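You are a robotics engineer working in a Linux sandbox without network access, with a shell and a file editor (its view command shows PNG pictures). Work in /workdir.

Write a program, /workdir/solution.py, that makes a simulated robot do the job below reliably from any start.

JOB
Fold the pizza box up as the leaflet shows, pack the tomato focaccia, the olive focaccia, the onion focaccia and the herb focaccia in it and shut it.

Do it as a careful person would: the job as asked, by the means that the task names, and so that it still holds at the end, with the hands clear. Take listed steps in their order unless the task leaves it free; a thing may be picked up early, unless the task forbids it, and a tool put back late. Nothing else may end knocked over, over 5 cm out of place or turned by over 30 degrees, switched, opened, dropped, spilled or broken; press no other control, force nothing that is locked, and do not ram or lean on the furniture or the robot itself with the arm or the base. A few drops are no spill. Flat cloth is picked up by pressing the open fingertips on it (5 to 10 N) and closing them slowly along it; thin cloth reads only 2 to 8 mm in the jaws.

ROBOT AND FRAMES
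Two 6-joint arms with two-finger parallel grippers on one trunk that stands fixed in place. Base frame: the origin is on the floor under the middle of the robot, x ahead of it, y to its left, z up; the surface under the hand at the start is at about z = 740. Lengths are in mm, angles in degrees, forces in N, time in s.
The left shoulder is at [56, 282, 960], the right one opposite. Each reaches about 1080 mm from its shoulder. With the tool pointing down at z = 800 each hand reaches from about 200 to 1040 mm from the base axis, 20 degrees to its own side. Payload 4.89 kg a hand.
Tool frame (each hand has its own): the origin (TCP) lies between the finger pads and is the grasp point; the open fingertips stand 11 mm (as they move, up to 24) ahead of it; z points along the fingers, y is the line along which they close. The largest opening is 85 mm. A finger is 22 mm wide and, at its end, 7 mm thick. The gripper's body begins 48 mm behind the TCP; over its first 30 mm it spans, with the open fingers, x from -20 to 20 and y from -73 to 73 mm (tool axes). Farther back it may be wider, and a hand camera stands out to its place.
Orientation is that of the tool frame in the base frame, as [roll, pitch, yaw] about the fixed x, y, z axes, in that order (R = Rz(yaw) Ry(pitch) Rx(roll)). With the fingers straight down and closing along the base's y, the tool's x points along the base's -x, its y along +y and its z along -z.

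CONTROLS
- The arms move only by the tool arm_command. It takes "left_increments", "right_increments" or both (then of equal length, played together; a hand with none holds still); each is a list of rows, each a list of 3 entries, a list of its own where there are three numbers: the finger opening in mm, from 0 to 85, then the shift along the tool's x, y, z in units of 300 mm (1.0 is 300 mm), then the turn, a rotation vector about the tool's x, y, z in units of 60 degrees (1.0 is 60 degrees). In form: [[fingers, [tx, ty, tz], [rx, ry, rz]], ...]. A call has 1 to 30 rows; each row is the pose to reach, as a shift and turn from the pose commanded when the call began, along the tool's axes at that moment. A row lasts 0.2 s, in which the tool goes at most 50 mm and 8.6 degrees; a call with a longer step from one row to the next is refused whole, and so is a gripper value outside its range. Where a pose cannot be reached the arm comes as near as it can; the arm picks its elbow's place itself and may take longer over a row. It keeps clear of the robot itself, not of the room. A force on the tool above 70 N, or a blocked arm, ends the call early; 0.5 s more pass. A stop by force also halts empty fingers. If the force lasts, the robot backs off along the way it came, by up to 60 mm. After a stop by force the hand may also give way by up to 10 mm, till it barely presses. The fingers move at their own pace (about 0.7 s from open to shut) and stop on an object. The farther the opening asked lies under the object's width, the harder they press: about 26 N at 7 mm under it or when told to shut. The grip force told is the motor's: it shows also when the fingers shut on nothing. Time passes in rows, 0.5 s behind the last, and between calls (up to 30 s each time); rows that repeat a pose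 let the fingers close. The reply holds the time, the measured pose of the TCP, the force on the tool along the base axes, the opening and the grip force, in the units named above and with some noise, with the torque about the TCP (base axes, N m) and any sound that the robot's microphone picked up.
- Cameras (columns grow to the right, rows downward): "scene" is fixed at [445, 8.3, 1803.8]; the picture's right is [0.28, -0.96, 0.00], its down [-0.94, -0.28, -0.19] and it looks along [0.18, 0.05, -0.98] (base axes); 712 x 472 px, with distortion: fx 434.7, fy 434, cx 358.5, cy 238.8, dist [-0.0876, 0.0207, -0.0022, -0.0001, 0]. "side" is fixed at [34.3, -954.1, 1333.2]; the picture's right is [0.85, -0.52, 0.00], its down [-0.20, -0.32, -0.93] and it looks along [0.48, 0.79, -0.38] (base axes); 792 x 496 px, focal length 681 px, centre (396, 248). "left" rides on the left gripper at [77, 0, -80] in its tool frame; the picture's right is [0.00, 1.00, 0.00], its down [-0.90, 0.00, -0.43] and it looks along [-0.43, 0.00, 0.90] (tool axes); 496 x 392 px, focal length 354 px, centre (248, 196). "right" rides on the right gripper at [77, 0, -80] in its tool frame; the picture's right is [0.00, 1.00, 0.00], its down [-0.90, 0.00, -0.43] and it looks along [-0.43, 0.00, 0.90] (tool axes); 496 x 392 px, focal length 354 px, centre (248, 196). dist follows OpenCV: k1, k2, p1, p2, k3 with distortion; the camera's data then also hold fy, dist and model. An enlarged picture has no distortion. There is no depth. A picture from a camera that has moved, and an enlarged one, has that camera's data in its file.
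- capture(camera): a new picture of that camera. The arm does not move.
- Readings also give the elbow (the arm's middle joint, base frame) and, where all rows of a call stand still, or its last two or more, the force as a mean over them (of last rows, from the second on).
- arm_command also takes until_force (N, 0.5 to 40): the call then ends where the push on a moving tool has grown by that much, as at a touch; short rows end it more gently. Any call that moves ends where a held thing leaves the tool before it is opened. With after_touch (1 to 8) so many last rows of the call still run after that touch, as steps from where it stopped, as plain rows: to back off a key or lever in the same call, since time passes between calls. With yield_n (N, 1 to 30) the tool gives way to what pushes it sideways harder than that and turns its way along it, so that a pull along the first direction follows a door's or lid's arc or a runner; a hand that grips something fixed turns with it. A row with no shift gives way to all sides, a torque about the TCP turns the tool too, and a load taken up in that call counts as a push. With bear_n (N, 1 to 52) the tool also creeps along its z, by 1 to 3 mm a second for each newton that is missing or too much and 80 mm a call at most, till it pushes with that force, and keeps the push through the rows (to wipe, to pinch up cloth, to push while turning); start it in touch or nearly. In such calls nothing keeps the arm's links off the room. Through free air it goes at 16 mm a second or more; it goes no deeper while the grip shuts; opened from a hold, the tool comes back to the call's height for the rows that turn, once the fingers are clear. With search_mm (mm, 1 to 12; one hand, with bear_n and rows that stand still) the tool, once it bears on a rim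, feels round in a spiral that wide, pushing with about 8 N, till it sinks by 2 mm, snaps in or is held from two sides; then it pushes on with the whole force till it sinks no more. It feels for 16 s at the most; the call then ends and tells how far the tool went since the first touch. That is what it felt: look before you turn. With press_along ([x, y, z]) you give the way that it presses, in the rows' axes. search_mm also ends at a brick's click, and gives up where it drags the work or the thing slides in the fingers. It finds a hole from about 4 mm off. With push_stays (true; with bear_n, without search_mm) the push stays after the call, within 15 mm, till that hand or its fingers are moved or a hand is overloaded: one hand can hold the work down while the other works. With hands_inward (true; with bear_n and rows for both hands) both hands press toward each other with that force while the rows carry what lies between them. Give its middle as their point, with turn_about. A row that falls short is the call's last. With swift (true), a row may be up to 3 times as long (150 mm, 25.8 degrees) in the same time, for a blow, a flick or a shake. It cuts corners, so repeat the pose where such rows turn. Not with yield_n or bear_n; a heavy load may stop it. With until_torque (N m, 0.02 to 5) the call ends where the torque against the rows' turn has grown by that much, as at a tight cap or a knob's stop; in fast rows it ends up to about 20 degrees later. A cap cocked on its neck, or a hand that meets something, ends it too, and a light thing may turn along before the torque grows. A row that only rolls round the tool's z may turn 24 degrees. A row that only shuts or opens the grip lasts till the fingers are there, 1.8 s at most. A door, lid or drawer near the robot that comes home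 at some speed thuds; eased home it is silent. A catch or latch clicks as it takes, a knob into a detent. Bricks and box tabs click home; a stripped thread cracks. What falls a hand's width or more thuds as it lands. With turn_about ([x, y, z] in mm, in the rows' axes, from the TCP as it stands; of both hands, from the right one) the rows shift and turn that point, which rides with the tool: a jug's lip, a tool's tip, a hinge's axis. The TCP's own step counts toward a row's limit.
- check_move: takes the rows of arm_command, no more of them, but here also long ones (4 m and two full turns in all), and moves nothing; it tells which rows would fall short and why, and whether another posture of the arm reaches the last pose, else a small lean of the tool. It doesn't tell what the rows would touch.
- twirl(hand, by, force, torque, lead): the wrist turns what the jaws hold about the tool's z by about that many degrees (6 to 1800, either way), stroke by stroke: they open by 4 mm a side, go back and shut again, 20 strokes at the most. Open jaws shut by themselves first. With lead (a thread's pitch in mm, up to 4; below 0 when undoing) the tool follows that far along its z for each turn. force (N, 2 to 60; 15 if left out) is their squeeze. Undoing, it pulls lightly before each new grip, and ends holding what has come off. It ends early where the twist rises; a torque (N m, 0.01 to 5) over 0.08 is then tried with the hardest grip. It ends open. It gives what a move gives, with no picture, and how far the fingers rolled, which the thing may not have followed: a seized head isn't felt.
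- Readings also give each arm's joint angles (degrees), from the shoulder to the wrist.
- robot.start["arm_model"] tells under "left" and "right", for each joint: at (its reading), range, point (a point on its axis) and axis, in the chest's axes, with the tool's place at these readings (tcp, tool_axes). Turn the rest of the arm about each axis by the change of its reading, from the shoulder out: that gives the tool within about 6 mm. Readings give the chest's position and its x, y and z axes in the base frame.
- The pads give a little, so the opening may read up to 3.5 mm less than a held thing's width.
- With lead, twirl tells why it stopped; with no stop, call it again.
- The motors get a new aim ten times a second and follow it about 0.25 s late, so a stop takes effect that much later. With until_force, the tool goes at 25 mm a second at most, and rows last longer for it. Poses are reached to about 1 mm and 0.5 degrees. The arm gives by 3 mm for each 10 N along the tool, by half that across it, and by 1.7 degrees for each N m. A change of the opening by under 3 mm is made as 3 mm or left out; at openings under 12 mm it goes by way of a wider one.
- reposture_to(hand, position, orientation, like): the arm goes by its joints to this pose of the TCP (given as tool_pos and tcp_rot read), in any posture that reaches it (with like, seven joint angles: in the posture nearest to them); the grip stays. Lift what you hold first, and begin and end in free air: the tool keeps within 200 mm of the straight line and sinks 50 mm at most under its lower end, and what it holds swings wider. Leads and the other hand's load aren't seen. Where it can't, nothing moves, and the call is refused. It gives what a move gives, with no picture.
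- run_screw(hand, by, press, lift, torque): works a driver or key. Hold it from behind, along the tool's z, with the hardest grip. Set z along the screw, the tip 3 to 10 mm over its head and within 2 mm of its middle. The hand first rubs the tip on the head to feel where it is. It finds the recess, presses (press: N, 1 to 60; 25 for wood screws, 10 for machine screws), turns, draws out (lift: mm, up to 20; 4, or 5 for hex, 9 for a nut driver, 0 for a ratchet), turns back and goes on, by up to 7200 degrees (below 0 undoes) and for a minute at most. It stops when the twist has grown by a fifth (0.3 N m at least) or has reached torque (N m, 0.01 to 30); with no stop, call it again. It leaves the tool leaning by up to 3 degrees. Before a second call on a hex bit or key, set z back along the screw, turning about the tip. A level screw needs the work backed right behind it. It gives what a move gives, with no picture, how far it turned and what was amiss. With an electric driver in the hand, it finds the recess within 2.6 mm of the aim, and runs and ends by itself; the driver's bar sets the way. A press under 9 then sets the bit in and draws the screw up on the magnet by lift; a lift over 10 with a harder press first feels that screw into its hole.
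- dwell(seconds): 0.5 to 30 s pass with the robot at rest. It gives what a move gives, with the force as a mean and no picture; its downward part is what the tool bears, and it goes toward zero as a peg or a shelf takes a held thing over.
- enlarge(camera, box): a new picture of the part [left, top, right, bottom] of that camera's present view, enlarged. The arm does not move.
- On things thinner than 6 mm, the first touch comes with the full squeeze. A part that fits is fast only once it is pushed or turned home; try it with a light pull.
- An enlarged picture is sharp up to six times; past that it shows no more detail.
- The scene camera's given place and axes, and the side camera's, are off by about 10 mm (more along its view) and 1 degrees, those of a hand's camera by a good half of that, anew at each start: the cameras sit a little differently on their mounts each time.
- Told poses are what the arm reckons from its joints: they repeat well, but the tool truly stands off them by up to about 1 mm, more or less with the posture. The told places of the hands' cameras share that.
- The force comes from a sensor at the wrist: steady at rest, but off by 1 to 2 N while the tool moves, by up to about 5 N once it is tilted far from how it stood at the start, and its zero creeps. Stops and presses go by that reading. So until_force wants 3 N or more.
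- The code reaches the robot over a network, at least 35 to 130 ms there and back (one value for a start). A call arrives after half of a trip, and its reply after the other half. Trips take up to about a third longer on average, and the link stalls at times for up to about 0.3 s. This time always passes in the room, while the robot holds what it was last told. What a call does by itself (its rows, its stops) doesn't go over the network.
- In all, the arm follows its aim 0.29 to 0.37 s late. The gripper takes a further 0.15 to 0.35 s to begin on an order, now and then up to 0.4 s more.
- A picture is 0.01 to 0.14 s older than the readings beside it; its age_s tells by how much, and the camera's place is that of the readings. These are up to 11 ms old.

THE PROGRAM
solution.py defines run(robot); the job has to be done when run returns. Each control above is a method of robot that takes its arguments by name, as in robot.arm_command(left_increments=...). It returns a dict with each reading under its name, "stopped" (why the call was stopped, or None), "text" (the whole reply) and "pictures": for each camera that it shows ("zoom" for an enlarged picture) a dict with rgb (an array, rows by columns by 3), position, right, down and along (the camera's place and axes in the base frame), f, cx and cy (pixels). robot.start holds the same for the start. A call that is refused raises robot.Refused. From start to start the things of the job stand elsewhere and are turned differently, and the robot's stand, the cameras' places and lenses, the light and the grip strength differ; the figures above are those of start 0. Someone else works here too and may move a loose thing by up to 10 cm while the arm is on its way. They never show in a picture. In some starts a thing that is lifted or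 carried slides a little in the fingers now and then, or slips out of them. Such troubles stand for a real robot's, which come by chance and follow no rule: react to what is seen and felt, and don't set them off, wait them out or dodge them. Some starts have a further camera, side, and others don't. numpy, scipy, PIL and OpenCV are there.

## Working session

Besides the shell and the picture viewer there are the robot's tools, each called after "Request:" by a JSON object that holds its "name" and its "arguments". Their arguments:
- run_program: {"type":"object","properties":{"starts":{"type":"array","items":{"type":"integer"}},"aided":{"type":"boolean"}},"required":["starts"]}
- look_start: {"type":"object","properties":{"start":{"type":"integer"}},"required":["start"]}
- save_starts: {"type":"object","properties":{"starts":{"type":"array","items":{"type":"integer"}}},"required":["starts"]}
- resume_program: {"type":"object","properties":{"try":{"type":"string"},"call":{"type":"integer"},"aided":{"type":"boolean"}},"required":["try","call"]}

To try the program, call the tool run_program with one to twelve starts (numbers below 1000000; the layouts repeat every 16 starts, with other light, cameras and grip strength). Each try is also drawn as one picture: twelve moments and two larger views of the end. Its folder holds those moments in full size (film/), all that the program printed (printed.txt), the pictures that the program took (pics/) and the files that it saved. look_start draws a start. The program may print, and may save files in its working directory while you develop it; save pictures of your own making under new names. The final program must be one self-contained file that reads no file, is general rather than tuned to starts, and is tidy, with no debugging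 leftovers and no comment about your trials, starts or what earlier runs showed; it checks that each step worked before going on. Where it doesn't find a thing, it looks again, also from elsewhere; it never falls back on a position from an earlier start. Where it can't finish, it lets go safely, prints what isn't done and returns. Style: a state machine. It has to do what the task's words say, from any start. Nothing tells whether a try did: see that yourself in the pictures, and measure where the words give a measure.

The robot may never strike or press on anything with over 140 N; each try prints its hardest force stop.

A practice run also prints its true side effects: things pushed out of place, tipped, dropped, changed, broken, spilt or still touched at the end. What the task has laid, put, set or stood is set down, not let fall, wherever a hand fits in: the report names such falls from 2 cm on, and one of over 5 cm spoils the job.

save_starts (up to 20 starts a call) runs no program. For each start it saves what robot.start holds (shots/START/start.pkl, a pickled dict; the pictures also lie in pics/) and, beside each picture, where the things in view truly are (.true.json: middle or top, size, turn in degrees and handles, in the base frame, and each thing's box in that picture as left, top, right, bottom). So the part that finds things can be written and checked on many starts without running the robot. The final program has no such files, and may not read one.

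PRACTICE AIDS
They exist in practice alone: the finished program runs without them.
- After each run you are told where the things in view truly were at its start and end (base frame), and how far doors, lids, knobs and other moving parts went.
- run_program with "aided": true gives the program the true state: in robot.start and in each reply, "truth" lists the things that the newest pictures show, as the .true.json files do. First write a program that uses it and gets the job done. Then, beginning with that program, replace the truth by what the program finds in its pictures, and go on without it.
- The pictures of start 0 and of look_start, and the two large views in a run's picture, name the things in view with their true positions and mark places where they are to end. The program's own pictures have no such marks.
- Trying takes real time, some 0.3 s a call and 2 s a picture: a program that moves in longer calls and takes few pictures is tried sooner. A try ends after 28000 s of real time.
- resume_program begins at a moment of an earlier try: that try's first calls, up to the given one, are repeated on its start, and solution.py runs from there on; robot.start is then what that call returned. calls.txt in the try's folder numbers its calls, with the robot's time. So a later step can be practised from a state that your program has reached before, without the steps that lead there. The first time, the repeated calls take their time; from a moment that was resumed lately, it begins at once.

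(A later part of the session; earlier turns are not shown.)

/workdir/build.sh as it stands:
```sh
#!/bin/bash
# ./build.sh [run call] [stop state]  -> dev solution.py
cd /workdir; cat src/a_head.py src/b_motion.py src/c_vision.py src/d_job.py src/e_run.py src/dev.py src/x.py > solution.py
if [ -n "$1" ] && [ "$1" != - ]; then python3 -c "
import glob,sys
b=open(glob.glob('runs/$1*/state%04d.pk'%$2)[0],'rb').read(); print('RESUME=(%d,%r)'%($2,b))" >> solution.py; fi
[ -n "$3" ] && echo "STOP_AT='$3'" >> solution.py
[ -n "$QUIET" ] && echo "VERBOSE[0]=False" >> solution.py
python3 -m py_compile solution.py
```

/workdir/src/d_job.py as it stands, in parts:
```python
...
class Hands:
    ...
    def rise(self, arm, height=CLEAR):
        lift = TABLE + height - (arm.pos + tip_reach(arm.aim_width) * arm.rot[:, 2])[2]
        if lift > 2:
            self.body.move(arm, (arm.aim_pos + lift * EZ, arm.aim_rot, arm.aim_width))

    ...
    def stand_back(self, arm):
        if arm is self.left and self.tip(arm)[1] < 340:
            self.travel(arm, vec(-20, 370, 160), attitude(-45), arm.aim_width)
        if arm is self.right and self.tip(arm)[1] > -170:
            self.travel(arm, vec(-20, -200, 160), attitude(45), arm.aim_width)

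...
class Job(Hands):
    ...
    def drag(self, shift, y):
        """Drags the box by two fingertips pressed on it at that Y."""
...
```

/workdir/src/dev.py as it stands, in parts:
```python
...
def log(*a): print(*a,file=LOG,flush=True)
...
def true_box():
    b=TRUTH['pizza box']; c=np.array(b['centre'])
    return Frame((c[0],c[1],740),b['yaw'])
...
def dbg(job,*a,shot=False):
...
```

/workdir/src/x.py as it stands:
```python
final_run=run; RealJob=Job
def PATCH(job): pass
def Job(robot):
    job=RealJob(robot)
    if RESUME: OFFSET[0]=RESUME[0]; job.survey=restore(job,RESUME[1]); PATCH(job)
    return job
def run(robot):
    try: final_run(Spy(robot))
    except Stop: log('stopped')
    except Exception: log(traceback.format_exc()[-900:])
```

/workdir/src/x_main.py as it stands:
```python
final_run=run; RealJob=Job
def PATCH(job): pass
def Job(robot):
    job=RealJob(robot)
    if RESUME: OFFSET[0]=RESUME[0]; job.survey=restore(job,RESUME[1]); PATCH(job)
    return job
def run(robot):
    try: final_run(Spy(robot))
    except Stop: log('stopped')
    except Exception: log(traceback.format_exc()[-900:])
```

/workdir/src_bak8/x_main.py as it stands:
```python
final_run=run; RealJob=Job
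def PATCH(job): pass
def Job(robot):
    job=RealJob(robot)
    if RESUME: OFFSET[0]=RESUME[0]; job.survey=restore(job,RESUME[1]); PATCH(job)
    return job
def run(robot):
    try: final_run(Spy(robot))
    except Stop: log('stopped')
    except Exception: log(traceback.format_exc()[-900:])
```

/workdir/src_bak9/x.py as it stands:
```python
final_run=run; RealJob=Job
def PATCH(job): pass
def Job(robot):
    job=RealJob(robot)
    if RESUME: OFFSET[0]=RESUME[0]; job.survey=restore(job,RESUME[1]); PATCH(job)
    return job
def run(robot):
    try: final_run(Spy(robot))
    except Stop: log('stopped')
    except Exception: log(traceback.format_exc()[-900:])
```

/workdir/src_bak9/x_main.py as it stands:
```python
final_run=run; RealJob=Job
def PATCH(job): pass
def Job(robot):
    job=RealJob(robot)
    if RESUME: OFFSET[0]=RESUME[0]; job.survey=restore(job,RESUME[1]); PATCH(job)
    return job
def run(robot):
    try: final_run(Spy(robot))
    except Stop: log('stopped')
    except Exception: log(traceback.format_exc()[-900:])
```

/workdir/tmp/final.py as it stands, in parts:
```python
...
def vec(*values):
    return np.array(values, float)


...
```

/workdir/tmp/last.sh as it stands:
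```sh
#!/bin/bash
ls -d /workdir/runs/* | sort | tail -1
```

```bash
cd /workdir; grep -m1 "== fold_front_ears" runs/080_start4817/log.txt; cp src/x_main.py src/x.py; cat >> src/x.py <<'EOF'
def PATCH(job):
    nxt=job.survey
    def go():
        old=job.box; job.placed_at=old.origin
        job.drag(vec(62,-62,0),40)
        job.rise(job.left); job.stand_back(job.left); job.box=old
        dbg(job,'dragged',true_box().origin)
        return nxt
    job.survey=go
EOF
N=$(grep -m1 "== fold_front_ears" runs/080_start4817/log.txt | sed -E 's/.*@([0-9]+).*/\1/'); echo $N; ./build.sh 080_start4817 $N shift_box
```

```text
== fold_front_ears @102 t=206
102
```

Request:
{"name": "resume_program", "arguments": {"try": "080_start4817", "call": 102, "aided": true}}

```text
start 4817: the program ran to its end; ended at 480 s after 160 calls; force stops 0; side effects: pizza carton is still touched; picture: runs/082_start4817/film.png
truly, at the start (base frame, mm): pizza box middle [621.0, 51.0, 741.0], turned 12.0 degrees; tomato focaccia middle [831.0, -122.0, 760.0], turned -161.0 degrees; pizza box inside top [621.0, 53.0, 743.0], turned 12.0 degrees; olive focaccia middle [860.0, -196.0, 760.0], turned -167.0 degrees; onion focaccia middle [874.0, -276.0, 760.0], turned -161.0 degrees; herb focaccia middle [903.0, -351.0, 760.0], turned -167.0 degrees; pizza box left back ear middle [484.0, 145.0, 741.0], turned to 0.0 degrees (shut 90.0, open 0.0); pizza box back wall middle [597.0, 169.0, 741.0], turned to -0.0 degrees (shut 90.0, open 0.0); pizza box left side middle [508.0, 28.0, 741.0], turned to 0.0 degrees (shut 90.0, open 0.0); pizza box left front ear middle [533.0, -92.0, 741.0], turned to -0.0 degrees (shut 90.0, open 0.0); pizza box left lid wing middle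 [469.0, 264.0, 741.0], turned to 0.0 degrees (shut 90.0, open 0.0); pizza box lid middle [573.0, 283.0, 741.0], turned to 0.0 degrees (shut 90.0, open 0.0); pizza box inner wall middle [657.0, -120.0, 741.0], turned to 0.0 degrees (shut 90.0, open 0.0); pizza box right back ear middle [710.0, 193.0, 741.0], turned to 0.0 degrees (shut 90.0, open 0.0); pizza box right side middle [735.0, 75.0, 741.0], turned to 0.0 degrees (shut 90.0, open 0.0); pizza box front wall middle [646.0, -67.0, 741.0], turned to -0.0 degrees (shut 90.0, open 0.0)
truly, at the end (base frame, mm): pizza box middle [593.0, 79.0, 741.0], turned 0.0 degrees; tomato focaccia middle [831.0, -122.0, 760.0], turned -161.0 degrees; pizza box inside top [593.0, 81.0, 743.0], turned 0.0 degrees; olive focaccia middle [860.0, -196.0, 760.0], turned -167.0 degrees; onion focaccia middle [874.0, -276.0, 760.0], turned -161.0 degrees; herb focaccia middle [903.0, -351.0, 760.0], turned -167.0 degrees; pizza box back wall middle [593.0, 200.0, 741.0], turned to 0.0 degrees (shut 90.0, open 0.0); pizza box left back ear middle [528.0, 174.0, 766.0], turned to 86.9 degrees (shut 90.0, open 0.0); pizza box right back ear middle [658.0, 174.0, 766.0], turned to 86.6 degrees (shut 90.0, open 0.0); pizza box left side middle [501.0, 79.0, 766.0], turned to 89.1 degrees (shut 90.0, open 0.0); pizza box right side middle [685.0, 79.0, 766.0], turned to 89.1 degrees (shut 90.0, open 0.0); pizza box wall top middle [593.0, -15.0, 790.0], turned to 87.7 degrees (shut 90.0, open 0.0); pizza box inner wall middle [593.0, -11.0, 766.0], turned to 91.4 degrees (shut 90.0, open 0.0); pizza box front wall middle [593.0, -18.0, 766.0], turned to 89.4 degrees (shut 90.0, open 0.0); pizza box left front ear middle [530.0, -14.0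, 766.0], turned to 89.6 degrees (shut 90.0, open 0.0); pizza box right front ear middle [655.0, -15.0, 766.0], turned to 89.6 degrees (shut 90.0, open 0.0)
truly, parts that move: pizza box left back ear turns from 90 (shut) to 0 (open) degrees: 0 at the start, -7.4 to 147.1 on the way, 86.9 at the end; pizza box back wall turns from 90 (shut) to 0 (open) degrees: -0 at the start, -0.8 to 0.3 on the way, 0 at the end; pizza box left side turns from 90 (shut) to 0 (open) degrees: 0 at the start, 0 to 138.1 on the way, 89.1 at the end; pizza box left front ear turns from 90 (shut) to 0 (open) degrees: -0 at the start, -7.4 to 143.1 on the way, 89.6 at the end; pizza box left lid wing turns from 90 (shut) to 0 (open) degrees: 0 at the start, -0.6 to 0 on the way, 0 at the end; pizza box lid turns from 90 (shut) to 0 (open) degrees: 0 at the start, -0.3 to 0 on the way, -0 at the end; pizza box inner wall turns from 90 (shut) to 0 (open) degrees: 0 at the start, 0 to 121.5 on the way, 91.4 at the end; pizza box right back ear turns from 90 (shut) to 0 (open) degrees: 0 at the start, -8.4 to 146.5 on the way, 86.6 at the end
fold_front_ears: the left hand was stopped: stopped in row 4 (left hand): the force on the tool changed by as much as was asked; the commanded pose now lies on the row's line, as far along as the tool got
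```

```bash
cd /workdir; cat $(tmp/last.sh)/log.txt | cut -c1-200
```

```text
== go @102 t=206
 #6 moved? 0.8 0.8 [-4.  4.  0.] | nS=75 fS=75 nB=87 fB=86 | L [-0.3 40.6 12. ] F [0. 0. 0.]
   STOP stopped in row 3 (left hand): the held thing left the tool; the commanded pose is now the measured one
 #13 dragged [657.  33. 740.] |  |
== fold_front_ears @116 t=228
   STOP stopped in row 4 (left hand): the force on the tool changed by as much as was asked; the commanded pose now li
 TROUBLE the left hand was stopped: stopped in row 4 (left hand): the force on the tool changed by as much as was asked; the comm ['fold_front_ears:1208', 'hold_and_see:1054', 'pin:766', 'approach:753
 #17 trouble | nS=92 | L [-0.1 30.8 43. ] F [ 0.3 -0.3  2.4]
 #26 moved? 0.9 0.3 [ 48. -44.   0.] | nS=82 |
== place_blank @129 t=243
 #30 see0 156 0.76 moved [-2.8 -6.9] 0.2 err [0.7 0.4] 0.0 | 
 #31 goal [586.8  90.  740. ] [-57.9  55.6   0. ] 3.0 |  |
 #36 moved? 0.8 0.8 [0. 4. 0.] |  | L [-0.2 39.6 11.9] F [0. 0. 0.]
== place_blank @141 t=262
 #43 see1 139 0.7 moved [ 0.9 -9.9] -1.7 err [0.3 0.2] 0.3 | 
 #44 goal [586.8  90.  740. ] [-1.5  9.8  0. ] 1.3 |  |
== fold_sides @147 t=267
 #53 see2 178 0.87 moved [-0.2  0.6] -0.2 err [0.1 0.8] 0.1 nS=82(81) fS=76(75) | 
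== fold_back_ears @155 t=286
 #56 see3 178 0.86 moved [ 0.1 -0.1] 0.0 err [0.3 0.8] 0.1 nS=82(81) fS=76(75) fB=65(86) nB=94(87) | 
 #61 ear over 152 | fB=144 | L [60.1 63.2 19.2] F [-0.7  0.1 -0.1]
== fold_back_ears @165 t=310
 #67 see4 179 0.86 moved [0.5 0.3] -0.1 err [-0.2  1.1] -0.0 nS=82(81) fS=76(75) fB=76(87) nB=96(87) | fB=87
== fold_front_ears @169 t=315
 #76 see5 147 0.9 moved [-0.2 -1.2] -0.3 err [-0.4 -0.1] -0.3 nS=80(81) fS=76(75) nF=-1(-1) fF=-2(-1) | 
 #80 ear over 146 | nS=78 nF=143 | R [-57.  -64.8  18.8] F [ 0.9  0.2 -0.1]
== fold_front_ears @184 t=354
 #86 see6 159 0.91 moved [ 0.4 -0.3] -0.1 err [-1.  -0.4] 0.6 nS=77(78) fS=75(75) nF=83(84) fF=-1(-1) | nF=84
 #90 ear over 146 | fS=77 fF=142 | R [ 57.1 -64.4  19. ] F [-0.2  0.5  0.4]
== fold_front_ears @194 t=380
 #96 see7 156 0.88 moved [ 0.6 -0.4] -0.2 err [-0.4 -0.7] 0.4 nS=77(78) fS=78(77) nF=85(84) fF=83(84) | fF=84
== fold_front @198 t=386
 #99 see8 209 0.91 moved [0.2 0.1] -0.1 err [-0.2 -0.6] 0.3 FW=5(0) WT=-11(-0) | 
 #105 pried True | FW=10 WT=22 IW=14 | R [   0.8 -191.    46.2] F [-0.2 -7.5  2.2]
 #107 bent | FW=-0 WT=48 | R [   0.8 -179.5   47.4] F [-0.3 -7.3  6.1]
 #109 let | WT=20 IW=0 | R [   0.2 -217.3   28.8] F [-0.6 -0.1 -0.6]
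 #112 lifted | FW=46 WT=53 IW=8 | R [   0.6 -134.2   57.3] F [-0.6 -5.6  4.4]
== fold_front @217 t=416
 #119 see9 201 0.92 moved [-0.   1.3] -0.2 err [-0.2 -0.3] 0.1 FW=23(23) WT=30(29) | FW=23 WT=29 IW=1
 #124 rolled | FW=92 nS=81 fS=81 WT=48 nF=106 fF=106 IW=34 | R [ -0.2 -79.6  49. ] F [-2.4 -3.3 14.1]
   STOP stopped in row 7 (right hand): the held thing left the tool; the commanded pose is now the measured one
 #127 astride | FW=89 nS=86 fS=86 WT=56 nF=91 fF=91 IW=82 | R [  0.2 -80.2  23.9] F [0.8 0.7 3.6]
   STOP stopped in row 3 (right hand): the held thing left the tool; the commanded pose is now the measured one
 #131 pinch 27.2 1.1 | WT=52 nF=90 IW=108 | R [-34.9 -85.2  11.8] F [-0.2  0.5 -0.5]
 #133 pinch 15.0 1.4 | WT=54 IW=119 | R [-35.4 -90.8  10.3] F [-1.4  2.  -2.7]
 #135 pinch 9.2 25.9 | FW=91 nS=88 WT=58 IW=121 | R [-35.5 -92.5   9.9] F [ 0.1  6.  -1.4]
 #140 pressed 24 9.2 [ 59.  -92.6  53. ] | fS=88 WT=60 IW=119 | R [-34.3 -94.1  10. ] F [ 2.  -2.6 -0.7]
 #142 pressed 24 14.3 [ 59.4 -92.7  51.4] | WT=81 IW=98 | R [-34.  -94.2  10.8] F [-1.1 -2.  -0.8]
   HEARD click, click
 #145 pressed 30 9.2 [ 59.8 -92.5  50.6] | WT=86 IW=95 | R [-34.8 -94.5  10.4] F [-1.4 -3.9 -1.6]
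 #147 pressed 30 14.3 [ 60.  -93.2  50.6] | IW=92 | R [-34.1 -94.1  10.7] F [-1.  -1.4 -1.2]
== check_front @253 t=465
 #160 see10 172 0.87 moved [ 2.4 -2.1] -0.2 err [-0.8 -0.4] -0.0 FW=88(89) | WT=88
== shift_box @262 t=480
stopped
```

```bash
cd /workdir; cat > tmp/margins.py <<'EOF'
import glob,re,sys,collections
import numpy as np
D=collections.defaultdict(list); V=collections.Counter(); S=collections.defaultdict(list)
for f in sorted(sum([glob.glob(f'runs/{p}*/log.txt') for p in sys.argv[1:]],[])):
    st=None; n=collections.Counter(); last={}
    for l in open(f):
        if l.startswith('=='): st=l.split()[1]; n[st]+=1
        m=re.match(r' #\d+ see\d+ (\d+) ([\d.]+)',l)
        if m:
            if float(m[2])>0.4: S[st].append(float(m[2]))
            for k,v,t in re.findall(r'(\w+)=(-?\d+)(?:\((-?\d+)\))?',l.split('|')[0]):
                if float(m[2])>0.45: D[st,k].append((int(v),int(t) if t else None))
        m=re.match(r' #\d+ flap ([\d.]+)',l)
        if m: D['tuck','FL'].append((float(m[1]),None))
    print(f.split('/')[1],{k[:14]:v for k,v in n.items() if v>dict(place_blank=3,fold_sides=3,fold_back_ears=3,fold_front_ears=3,fold_front=2,shift_box=2,fold_lid_edges=4,fold_back=2,check_packing=5,find_piece=4,pick_piece=4,put_piece=4).get(k,1)})
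for k,v in D.items():
    a=np.array([x for x,_ in v]); hi=np.sort(a[a>15]); lo=a[a<=15]
    print(k,'flat',(lo.min(),lo.max()) if len(lo) else '', 'folded',len(hi),hi[:5].tolist(),hi[-3:].tolist())
for k,v in S.items(): print(k,np.sort(v)[:5].tolist())
EOF
python3 tmp/margins.py 080 062 | sed 's/np.int64//g' | cut -c1-200
```

```text
062_start1600 {'fold_back_ears': 9, 'pick_piece': 5}
062_start1617 {}
062_start1635 {'check_packing': 10, 'put_piece': 10}
062_start1652 {'fold_front': 3, 'check_front': 2, 'shift_box': 3}
062_start1669 {'place_blank': 4, 'fold_back_ears': 4}
062_start1686 {'fold_back_ears': 6, 'fold_lid_edges': 10}
062_start1703 {'fold_sides': 4, 'fold_back_ears': 4, 'fold_lid_edges': 10}
062_start1722 {'place_blank': 4}
062_start1741 {'find_piece': 6}
062_start1752 {'place_blank': 4, 'fold_back_ears': 4}
080_start4800 {}
080_start4817 {'find_piece': 5}
080_start4834 {'fold_back_ears': 4}
080_start4851 {'fold_back_ears': 4, 'fold_front': 3, 'check_front': 2}
080_start4868 {'fold_back_ears': 4}
080_start4885 {'check_packing': 6, 'put_piece': 5}
080_start4902 {'fold_sides': 4, 'fold_back_ears': 4}
080_start4919 {'fold_back_ears': 4}
080_start4936 {'place_blank': 4}
080_start4953 {'fold_back_ears': 4}
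080_start4970 {'place_blank': 4, 'fold_back_ears': 4}
080_start4987 {'place_blank': 4}
('fold_sides', 'nS') flat ((-2), (3)) folded 46 [18, 18, 66, 67, 69] [83, 83, 83]
('fold_sides', 'fS') flat ((-2), (1)) folded 22 [82, 82, 82, 82, 83] [84, 85, 85]
('fold_back_ears', 'nS') flat  folded 85 [67, 67, 67, 67, 67] [83, 83, 83]
('fold_back_ears', 'fS') flat  folded 85 [75, 75, 75, 75, 75] [84, 84, 86]
('fold_back_ears', 'fB') flat ((-3), (-2)) folded 63 [55, 58, 60, 60, 61] [81, 83, 83]
('fold_back_ears', 'nB') flat ((-3), (7)) folded 32 [78, 81, 82, 85, 86] [103, 104, 113]
('fold_front_ears', 'nS') flat  folded 66 [74, 74, 74, 74, 74] [78, 78, 79]
('fold_front_ears', 'fS') flat  folded 66 [74, 75, 75, 75, 75] [80, 80, 80]
('fold_front_ears', 'nF') flat ((-16), (4)) folded 44 [79, 80, 80, 80, 81] [110, 110, 123]
('fold_front_ears', 'fF') flat ((-2), (-1)) folded 22 [77, 78, 78, 80, 80] [91, 92, 92]
('fold_front', 'FW') flat ((-4), (5)) folded 23 [22, 22, 22, 22, 23] [26, 37, 37]
('fold_front', 'WT') flat ((-11), (15)) folded 23 [27, 28, 28, 28, 28] [32, 33, 41]
('check_front', 'FW') flat  folded 24 [36, 37, 87, 87, 87] [88, 88, 88]
('fold_lid_edges', 'nW') flat ((-1), (7)) folded 60 [91, 91, 91, 91, 91] [94, 94, 94]
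('fold_lid_edges', 'fW') flat ((-1), (3)) folded 40 [92, 93, 93, 93, 93] [96, 96, 96]
('fold_lid_edges', 'FL') flat ((-5), (2)) folded 20 [56, 57, 57, 58, 58] [60, 60, 60]
('fold_back', 'BW') flat ((0), (0)) folded 20 [35, 35, 35, 35, 35] [36, 36, 36]
('tuck', 'FL') flat  folded 19 [72.0, 72.0, 72.0, 88.0, 88.0] [88.0, 88.0, 88.0]
('check_lid', 'BW') flat  folded 19 [85, 85, 85, 85, 86] [87, 88, 89]
('check_lid', 'LID') flat  folded 19 [93, 93, 94, 94, 94] [98, 99, 101]
place_blank [0.91, 0.91, 0.91, 0.92, 0.92]
fold_sides [0.78, 0.79, 0.83, 0.83, 0.83]
fold_back_ears [0.86, 0.87, 0.88, 0.89, 0.89]
fold_front_ears [0.77, 0.88, 0.9, 0.91, 0.92]
fold_front [0.93, 0.93, 0.93, 0.93, 0.95]
check_front [0.61, 0.64, 0.9, 0.9, 0.92]
shift_box [0.77, 0.8, 0.85, 0.85, 0.88]
fold_lid_edges [0.94, 0.94, 0.94, 0.94, 0.95]
fold_back [0.74, 0.74, 0.75, 0.75, 0.76]
check_packing [0.45, 0.81, 0.81, 0.82, 0.83]
check_lid [0.95, 0.95, 0.96, 0.96, 0.96]
```

```bash
cd /workdir; awk '/== fold_front @/{p=1} /== shift_box/{p=0} p' runs/080_start4851/log.txt | cut -c1-150; awk '/== fold_sides @/{p=1} /== fold_back_ears/{p=0} p' runs/080_start4902/log.txt | cut -c1-150;  awk '/== fold_sides @/{p=1} /== fold_back_ears/{p=0} p' runs/062_start1703/log.txt | cut -c1-170; grep -h -E "nS=6[0-9]" runs/080*/log.txt runs/062*/log.txt | head -5 | cut -c1-150
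```

```text
== fold_front @138 t=314
 #141 see14 222 0.95 moved [ 0.1 -0. ] -0.1 FW=4 WT=-8 | 
 #146 pried True |  | R [   0.6 -192.6   46. ] F [ 0.8 -7.9  2.4]
 #147 bent |  | R [   0.3 -178.3   46. ] F [-0.2 -4.9  1.8]
 #148 let |  | R [   0.3 -217.3   27.4] F [-0.1 -0.  -0.2]
 #150 lifted |  | R [   0.4 -134.4   57.9] F [-1.  -5.8  4.5]
== fold_front @152 t=345
 #156 see15 216 0.97 moved [0.2 0.5] -0.0 FW=24 WT=28 | 
 #161 rolled |  | R [ -0.3 -80.1  49.8] F [-3.9 -4.4 14.3]
 #162 astride |  | R [  0.5 -78.5  36.6] F [-1.6 -3.8 27.5]
 #164 pinch 37.6 10.7 |  | R [-27.6 -87.1  22.6] F [18.1 -6.8 19.9]
 #165 pinch 37.2 10.7 |  | R [-29.2 -89.7  21.8] F [16.   0.  19.2]
 #166 pinch 37.2 10.8 |  | R [-29.5 -90.3  21.8] F [16.1  5.6 18.7]
== check_front @169 t=379
 #173 see16 200 0.64 moved [-0.8 -2.3] -0.4 FW=37 | 
== fold_front @173 t=384
 #176 see17 318 0.97 moved [0.2 2.6] 0.0 FW=37 WT=32 | 
 #181 rolled |  | R [  0.8 -80.4  42.9] F [-0.8 -2.6  3.7]
 #182 astride |  | R [  1.5 -78.3  32.9] F [-2.9 -1.7 22. ]
   STOP stopped in row 7 (right hand): the held thing left the tool; the commanded pose is now the measured one
 #185 pinch 27.6 1.8 |  | R [-35.1 -85.2  11.1] F [ 1.2  3.7 -0.8]
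 #186 pinch 14.8 3.1 |  | R [-35.  -90.3  11. ] F [-2.5  1.1 -0.1]
 #187 pinch 9.1 33.9 |  | R [-34.9 -93.2  11.1] F [-0.2  4.1 -0.6]
 #191 pressed 24 9.1 [ 59.7 -92.6  53.2] |  | R [-34.5 -94.2  10.6] F [1.4 0.1 0.3]
 #192 pressed 24 14.4 [ 60.2 -93.1  52.2] |  | R [-34.9 -94.5  11. ] F [-1.2  1.3 -1.2]
 #194 pressed 30 9.1 [ 60.4 -92.7  51.8] |  | R [-34.9 -94.9  11.5] F [ 1.4 -1.3 -0.3]
   HEARD click, click
 #195 pressed 30 14.1 [ 60.5 -92.8  50.5] |  | R [-34.8 -94.6  11.3] F [-0.7  0.1 -0.4]
== check_front @198 t=435
 #207 see18 171 0.97 moved [ 1.7 -1.6] 0.1 FW=87 | 
== fold_sides @47 t=77
 #51 see4 188 0.93 moved [0.2 0.4] 0.0 nS=1 fS=1 | 
 #58 pried True |  | L [-132.9   -9.6   27.5] F [-13.8   1.1   4. ]
 #61 over 141 |  | L [-55.   25.1  33.3] F [-0.2 -0.3 -0.6]
== fold_sides @62 t=112
 #66 see5 194 0.93 moved [4.7 0.3] -0.4 nS=18 fS=1 | 
 #71 over 141 |  | L [-54.5  24.7  33.9] F [-1.9 -0.4  6.3]
== fold_sides @72 t=139
 #76 see6 180 0.92 moved [ 0.2 -0.1] -0.1 nS=69 fS=0 | 
 #81 pried False |  | L [132.5  -9.8  26.6] F [-0.1 -0.2  0. ]
 #86 pried True |  | L [136.5  -9.9  31.3] F [12.4  0.1  4.8]
 #91 over 141 |  | L [54.3 24.9 33.8] F [-1.6  1.1  9.7]
== fold_sides @92 t=180
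 #96 see7 161 0.86 moved [-1.2  0.3] 0.4 nS=69 fS=83 | 
== fold_sides @46 t=85
 #50 see4 200 0.96 moved [ 0.2 -0.1] -0.0 err [-0.5 -0.7] 0.2 nS=0(0) fS=-1(0) | 
 #57 pried True | nS=42 | L [-132.8   -9.8   28. ] F [-13.7  -0.6   3.8]
 #60 over 141 | nS=17 | L [-55.1  25.4  33.7] F [ 0.  -0.8 -0.6]
== fold_sides @61 t=120
 #65 see5 204 0.95 moved [5.8 0.3] -0.3 err [-0.6 -0.4] -0.1 nS=18(17) fS=1(0) | 
 #71 over 141 | nF=-8 nS=138 nB=-8 | L [-54.1  25.2  33.9] F [-1.3  0.5  7.3]
== fold_sides @72 t=149
 #76 see6 187 0.94 moved [ 0.4 -0.3] 0.1 err [-0.2 -0.8] 0.0 nS=70(71) fS=-1(0) | nF=-1 nS=71 nB=-1
 #81 pried False |  | L [132.7 -10.1  27.6] F [ 0.1  0.8 -0.7]
 #86 pried True | fS=42 | L [135.8  -8.9  31.7] F [13.4  1.2  4.1]
 #91 over 141 | fF=-10 fS=139 fB=-10 | L [54.5 24.8 33.5] F [1.3 0.1 7.3]
== fold_sides @92 t=192
 #96 see7 168 0.84 moved [-3.   0.7] 0.3 err [-0.2 -1. ] 0.3 nS=71(71) fS=83(83) | fF=-1 fS=83 fB=-1
 #76 see6 180 0.92 moved [ 0.2 -0.1] -0.1 nS=69 fS=0 | 
 #96 see7 161 0.86 moved [-1.2  0.3] 0.4 nS=69 fS=83 | 
 #99 see8 172 0.92 moved [-0.2 -0.1] 0.0 nS=69 fS=83 fB=-2 nB=-2 | 
 #109 see9 180 0.91 moved [0.2 0.4] -0.0 nS=69 fS=76 fB=63 nB=-2 | 
 #118 see10 178 0.89 moved [-0.1 -0.1] -0.0 nS=69 fS=76 fB=81 nB=-2 | 
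```

```bash
cd /workdir; cat tmp/front.py | head -30; python3 - <<'EOF'
import glob,re
for f in sorted(sum([glob.glob(f'runs/{p}*/log.txt') for p in ('054','055','062','074','077','078','079','082')],[])):
    A={}; o=[]; err=None
    for l in open(f):
        l=re.sub(r'array|[\[\](),]',' ',l); p=l.split('|')
        if len(p)>1:
            for k,v in re.findall(r'(\w+)=(-?\d+)',p[1]): A[k]=v
        w=p[0].split()
        if len(w)>1 and w[1].startswith('see') and 'err' in w: err=w[w.index('err')+2]
        if len(w)>1 and w[1] in('rolled','astride') and len(p)>2:
            h=p[2].split()
            o.append(f"{w[1][0]} {'/'.join(A.get(k,'0') for k in('FW','WT','IW'))} e{A.get('nF')},{A.get('fF')} s{A.get('nS')} F{float(h[-2]):.0f},{float(h[-1]):.0f}"+(f" err{err}" if w[1]=='astride' else ''))
    if o: print(f.split('/')[1][9:],' | '.join(o))
EOF
```

```text
import glob,re,sys
for f in sorted(sum([glob.glob(f'runs/{p}*/log.txt') for p in sys.argv[1:]],[])):
    A={}; st=None; o=[]
    for l in open(f):
        l=re.sub(r'array|[\[\](),]',' ',l)
        if l.startswith('=='): st=l.split()[1]
        p=l.split('|')
        if len(p)>1:
            for k,v in re.findall(r'(\w+)=(-?\d+)',p[1]): A[k]=v
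        if st=='fold_front' and l.startswith(' #'):
            w=p[0].split(); tag=w[1]; ang='/'.join(A.get(k,'0') for k in('FW','WT','IW'))
            F=p[2].split()[-3:] if len(p)>2 and 'F' in p[2] else []
            if tag.startswith('see'): o.append(f"see[{ang} e{w[w.index('err')+2] if 'err' in w else ''}]")
            elif tag in('rolled','astride'): o.append(f"{tag[:4]}[{ang} z{p[2].split()[3]} F{float(F[2]):.0f}]")
            elif tag=='pinch': o.append(f"p{float(w[2]):.0f}")
            elif tag=='pressed': o.append(f"P{w[2]}")
    print(f.split('/')[1][4:],*o[1:])
0 r 92/52/28 e106,106 s81 F-4,13 | a 89/52/88 e91,91 s86 F0,3 err-1.6
10 r 91/68/13 e106,106 s84 F-1,6 | a 90/95/39 e91,91 s90 F0,4 err-0.1
13 r 92/58/24 e105,106 s83 F-4,11 | a 92/68/67 e93,93 s87 F-0,3 err-1.2
5 r 92/37/53 e100,97 s81 F-2,7 | a 92/37/96 e92,92 s84 F-4,17 err-0.8
7 r 93/58/20 e112,112 s82 F-1,14 | a 91/66/76 e93,93 s87 F-2,6 err-0.
8 r 92/35/54 e101,97 s80 F-2,8 | a 89/44/91 e90,90 s85 F0,3 err-0.8
18 r 92/36/54 e97,98 s81 F-2,8 | a 92/30/96 e92,92 s83 F-2,20 err0.1
24 r 93/57/21 e110,110 s82 F-3,13 | a 88/55/84 e89,89 s86 F1,2 err-0.3
25 r 92/69/13 e109,108 s84 F2,8 | a 89/95/40 e90,90 s90 F1,2 err-0.3
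27 r 92/60/21 e103,103 s83 F-0,8 | a 92/79/53 e93,93 s88 F-1,3 err0.
28 r 93/70/8 e117,117 s82 F-2,13 | a 93/75/19 e117,117 s89 F3,34 err-1. | r 82/76/20 e96,96 s86 F-1,5 | a 88/97/40 e90,90 s90 F0,5 err-4.6
30 r 93/53/25 e108,108 s81 F-3,12 | a 88/50/89 e90,90 s86 F1,3 err-1.
31 r 93/61/18 e110,110 s82 F-4,12 | a 90/58/80 e92,92 s86 F-0,3 err-0.1
1600 r 92/70/13 e108,108 s85 F-0,8 | a 90/96/37 e91,91 s90 F1,3 err-2.1
1617 r 92/52/30 e107,104 s82 F-4,11 | a 90/58/77 e93,93 s86 F-0,3 err-0.5
1635 r 91/36/53 e96,96 s80 F-3,10 | a 88/28/94 e89,89 s82 F-0,19 err-0.5
1652 r 93/36/46 e106,108 s80 F-4,12 | a 88/34/69 e91,93 s81 F-3,8 err-2. | r 88/34/64 e91,91 s81 F-2,3 | a 90/25/96 e91,91 s81 F2,23 err-0.3
1669 r 92/32/52 e103,97 s79 F-2,13 | a 92/34/99 e92,92 s84 F-3,16 err0.3
1686 r 92/48/36 e105,103 s82 F-2,11 | a 89/55/82 e91,91 s86 F2,2 err-0.4
1703 r 93/58/21 e110,110 s82 F-4,13 | a 90/54/83 e92,92 s86 F-0,3 err-0.6
1722 r 92/57/24 e106,104 s82 F-2,8 | a 92/62/72 e93,93 s86 F-0,4 err-0.
1741 r 92/60/18 e107,107 s82 F-3,10 | a 90/92/42 e93,93 s90 F-1,4 err-1.1
1752 r 91/36/54 e100,97 s81 F-0,7 | a 91/36/96 e92,92 s84 F-2,18 err-0.5
3202 r 93/39/43 e104,104 s80 F-5,15 | a 93/35/60 e104,104 s82 F-8,53 err-0.8
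3225 r 0/20/15 e83,83 s75 F-1,-0 | a 0/20/15 e83,83 s75 F-1,-0 err-2.2
3243 r 90/39/48 e102,102 s80 F2,11 | a 90/39/96 e90,90 s85 F-2,3 err-0.1
3260 r 93/52/26 e107,107 s81 F-2,14 | a 89/50/88 e91,91 s86 F-0,3 err-0.6
3278 r 91/69/13 e106,105 s84 F1,7 | a 91/96/36 e92,92 s90 F1,3 err-1.2
3295 r -0/22/14 e84,85 s78 F-0,-1 | a -0/22/14 e84,85 s78 F0,-1 err0.5
3296 r 90/71/13 e106,103 s85 F2,6 | a 90/97/36 e91,91 s90 F1,4 err-0.5
3315 r 92/65/16 e107,106 s84 F-3,10 | a 90/69/67 e92,92 s87 F-1,4 err-0.7
3334 r 90/70/13 e106,106 s85 F0,7 | a 90/96/38 e91,91 s90 F-0,3 err-2.1
3351 r 93/52/26 e108,108 s81 F-3,14 | a 89/52/88 e90,90 s86 F0,3 err-0.2
3365 r -0/20/16 e84,85 s77 F-0,-1 | a -0/20/16 e84,85 s77 F-1,-1 err-1.
3386 r 93/59/18 e111,111 s82 F-4,12 | a 88/51/88 e90,90 s86 F1,3 err-1.
3225 r 92/64/15 e108,107 s83 F-4,8 | a 92/98/32 e92,92 s90 F1,4 err-2.6
3225 r 89/43/43 e102,100 s80 F-0,10 | a 89/48/89 e91,91 s85 F-0,4 err-1.8
3365 r 92/52/30 e103,103 s82 F-3,10 | a 92/56/79 e93,93 s86 F-1,5 err-1.3
4817 r 92/48/34 e106,106 s81 F-3,14 | a 89/56/82 e91,91 s86 F1,4 err-0.3
```

```bash
cd /workdir; python3 - <<'EOF'
import glob,re
for f in sorted(sum([glob.glob(f'runs/{p}*/log.txt') for p in ('062','074','080')],[])):
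    o=[]; st=None
    for l in open(f):
        if l.startswith('=='): st=l.split()[1]
        if st!='fold_sides': continue
        l=re.sub(r'array|[\[\](),]',' ',l); p=l.split('|'); w=p[0].split()
        if w[0]=='==' or len(p)<2: continue
        if w[1].startswith('see'):
            m=dict(re.findall(r'(\w+)=(-?\d+)',p[0])); o.append(f"[{float(w[w.index('moved')+1]):.1f} {m['nS']}/{m['fS']}]")
        elif w[1]=='pried': h=p[2].split(); o.append(f"p{w[2][0]}{abs(float(h[1])):.0f}F{abs(float(h[-3])):.0f}")
        elif w[1]=='over': h=p[2].split(); o.append(f"o{abs(float(h[1])):.0f},{float(h[3]):.0f}F{float(h[-1]):.0f}")
    print(f.split('/')[1][9:],*o[1:])
EOF
```

```text
1600 pT136F13 o54,33F6 [5.0 66/-1] pT136F14 o54,34F6 [-1.9 67/82]
1617 pT135F14 o54,34F8 [3.7 82/-1] pT138F14 o54,34F9 [-1.0 82/84]
1635 pT133F14 o54,34F9 [4.4 82/-0] pT139F16 o54,34F10 [-1.3 82/85]
1652 pT135F14 o54,34F7 [4.8 82/-2] pT138F14 o54,34F10 [-0.9 82/83]
1669 pT134F14 o54,34F8 [5.0 81/-1] pF133F1 pT136F15 o54,34F9 [-2.5 81/82]
1686 pT136F14 o54,34F6 [4.9 82/-1] pF129F0 pT133F12 o54,34F8 [-2.6 83/83]
1703 pT133F14 o55,34F-1 [5.8 18/1] o54,34F7 [0.4 70/-1] pF133F0 pT136F13 o54,34F7 [-3.0 71/83]
1722 pT135F13 o54,34F8 [3.5 82/-1] pT138F13 o54,34F10 [-0.4 82/84]
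1741 pT135F14 o54,34F7 [4.7 82/-1] pT138F14 o54,34F9 [-0.3 82/84]
1752 pT133F15 o54,34F6 [6.6 81/-1] pF131F0 pT134F12 o54,34F7 [-3.0 82/82]
3202 pT135F12 o54,34F9 [4.5 83/-1] pT139F14 o54,34F10 [-0.4 82/84]
3225 pT137F15 o54,34F8 [2.8 81/-1] pT138F15 o54,33F8 [-1.5 81/83]
3243 pT135F14 o54,34F7 [4.4 81/-1] pT137F14 o54,34F10 [-1.1 81/83]
3260 pT135F14 o54,34F7 [4.3 83/-1] pT138F13 o54,34F10 [-0.3 82/83]
3278 pT134F14 o54,34F6 [4.6 82/-2] pT138F14 o55,34F8 [-1.2 83/83]
3295 pT134F14 o54,34F7 [5.6 80/-2] pT135F14 o54,34F9 [-2.4 81/83]
3296 pT136F14 o54,34F7 [3.2 82/-0] pT139F14 o54,34F7 [-0.8 82/83]
3315 pT136F14 o54,34F7 [4.1 82/-1] pT138F13 o54,34F8 [-0.9 82/83]
3334 pT136F15 o54,34F5 [4.8 82/-1] pF130F0 pT134F13 o54,34F9 [-2.6 82/83]
3351 pT133F15 o54,34F5 [5.6 66/-0] pF131F1 pT135F13 o55,34F6 [-2.9 66/83]
3365 pT134F15 o54,34F5 [5.9 81/-1] pT136F13 o54,34F8 [-2.8 81/82]
3386 pT134F14 o54,34F8 [3.2 82/-1] pF133F0 pT136F14 o54,34F10 [-2.2 82/84]
4800 pT135F14 o54,34F7 [4.1 81/0] pT137F15 o55,34F8 [-1.4 81/83]
4817 pT135F13 o54,34F7 [4.1 82/-1] pT138F13 o54,34F8 [-1.2 83/82]
4834 pT136F12 o54,34F7 [3.9 83/-2] pT138F14 o54,34F10 [-0.0 83/84]
4851 pT135F15 o54,34F9 [3.8 82/-1] pT138F14 o54,34F9 [-1.0 82/83]
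4868 pT135F14 o54,34F8 [3.8 82/-1] pT139F14 o54,34F9 [-0.9 82/84]
4885 pT132F14 o54,34F7 [6.6 81/-1] pT138F14 o54,34F10 [-1.8 82/83]
4902 pT133F14 o55,33F-1 [4.7 18/1] o54,34F6 [0.2 69/0] pF132F0 pT136F12 o54,34F10 [-1.2 69/83]
4919 pT134F12 o54,34F6 [5.3 82/-1] pT138F14 o54,34F11 [-0.7 82/83]
4936 pT135F13 o54,34F8 [4.2 81/-0] pF130F0 pT132F11 o54,34F8 [-2.8 82/83]
4953 pT136F13 o54,34F7 [3.5 81/-1] pT138F14 o54,34F7 [-1.6 81/83]
4970 pT135F15 o54,34F5 [4.6 83/-1] pF131F0 pT135F13 o54,33F7 [-2.4 82/85]
4987 pT134F13 o54,34F7 [4.6 82/-1] pT137F13 o54,34F8 [-1.5 81/83]
```

```bash
cd /workdir && ls && cp src/x_main.py src/x.py && cat build.sh && cat mkfinal.py && wc -l src/*.py
```

```text
__pycache__
build.sh
mkfinal.py
pics
runs
shots
solution.py
src
src_bak1
src_bak2
src_bak3
src_bak4
src_bak5
src_bak6
src_bak7
src_bak8
src_bak9
start0
tmp
#!/bin/bash
# ./build.sh [run call] [stop state]  -> dev solution.py
cd /workdir; cat src/a_head.py src/b_motion.py src/c_vision.py src/d_job.py src/e_run.py src/dev.py src/x.py > solution.py
if [ -n "$1" ] && [ "$1" != - ]; then python3 -c "
import glob,sys
b=open(glob.glob('runs/$1*/state%04d.pk'%$2)[0],'rb').read(); print('RESUME=(%d,%r)'%($2,b))" >> solution.py; fi
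[ -n "$3" ] && echo "STOP_AT='$3'" >> solution.py
[ -n "$QUIET" ] && echo "VERBOSE[0]=False" >> solution.py
python3 -m py_compile solution.py
"""Builds the final solution.py from src/, without the dbg lines."""
import ast, re, sys
parts = [open(f'src/{n}.py').read().strip('\n') for n in ('a_head', 'b_motion', 'c_vision', 'd_job', 'e_run')]
text = '\n\n\n'.join(parts) + '\n'
text = '\n'.join(l for l in text.split('\n') if not re.match(r'\s*dbg\w*\(', l))
old = """            held = self.lever(arm, crease, angle, force)
            if held:
"""
assert old in text
text = text.replace(old, "            if self.lever(arm, crease, angle, force):\n")
assert 'dbg' not in text
tree = ast.parse(text)
# unused names
defs = {n.name for n in ast.walk(tree) if isinstance(n, (ast.FunctionDef, ast.ClassDef))}
used = {n.id for n in ast.walk(tree) if isinstance(n, ast.Name) and isinstance(n.ctx, ast.Load)} | {n.attr for n in ast.walk(tree) if isinstance(n, ast.Attribute) and isinstance(n.ctx, ast.Load)}
print('unused defs', defs - used - {'run', '__init__'})
print('unused attrs', {n.attr for n in ast.walk(tree) if isinstance(n, ast.Attribute) and isinstance(n.ctx, ast.Store)} - used)
print('unused names', {n.id for n in ast.walk(tree) if isinstance(n, ast.Name) and isinstance(n.ctx, ast.Store)} - used - {'_'})
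for f in ast.walk(tree):
    if isinstance(f, ast.FunctionDef):
        st = {n.id for n in ast.walk(f) if isinstance(n, ast.Name) and isinstance(n.ctx, ast.Store)} | {a.arg for a in f.args.args}
        ld = {n.id for n in ast.walk(f) if isinstance(n, ast.Name) and isinstance(n.ctx, ast.Load)}
        if st - ld - {'_', 'self'}: print('unused in', f.name, st - ld - {'_', 'self'})
print('longest line', max(map(len, text.split('\n'))), 'lines', text.count('\n'))
open(sys.argv[1] if len(sys.argv) > 1 else 'solution.py', 'w').write(text)
   63 src/a_head.py
  219 src/b_motion.py
  397 src/c_vision.py
  845 src/d_job.py
  114 src/dev.py
   21 src/e1.py
   47 src/e2.py
   35 src/e3.py
   21 src/e_run.py
   53 src/lib0.py
   10 src/x.py
   10 src/x_main.py
 1835 total
```

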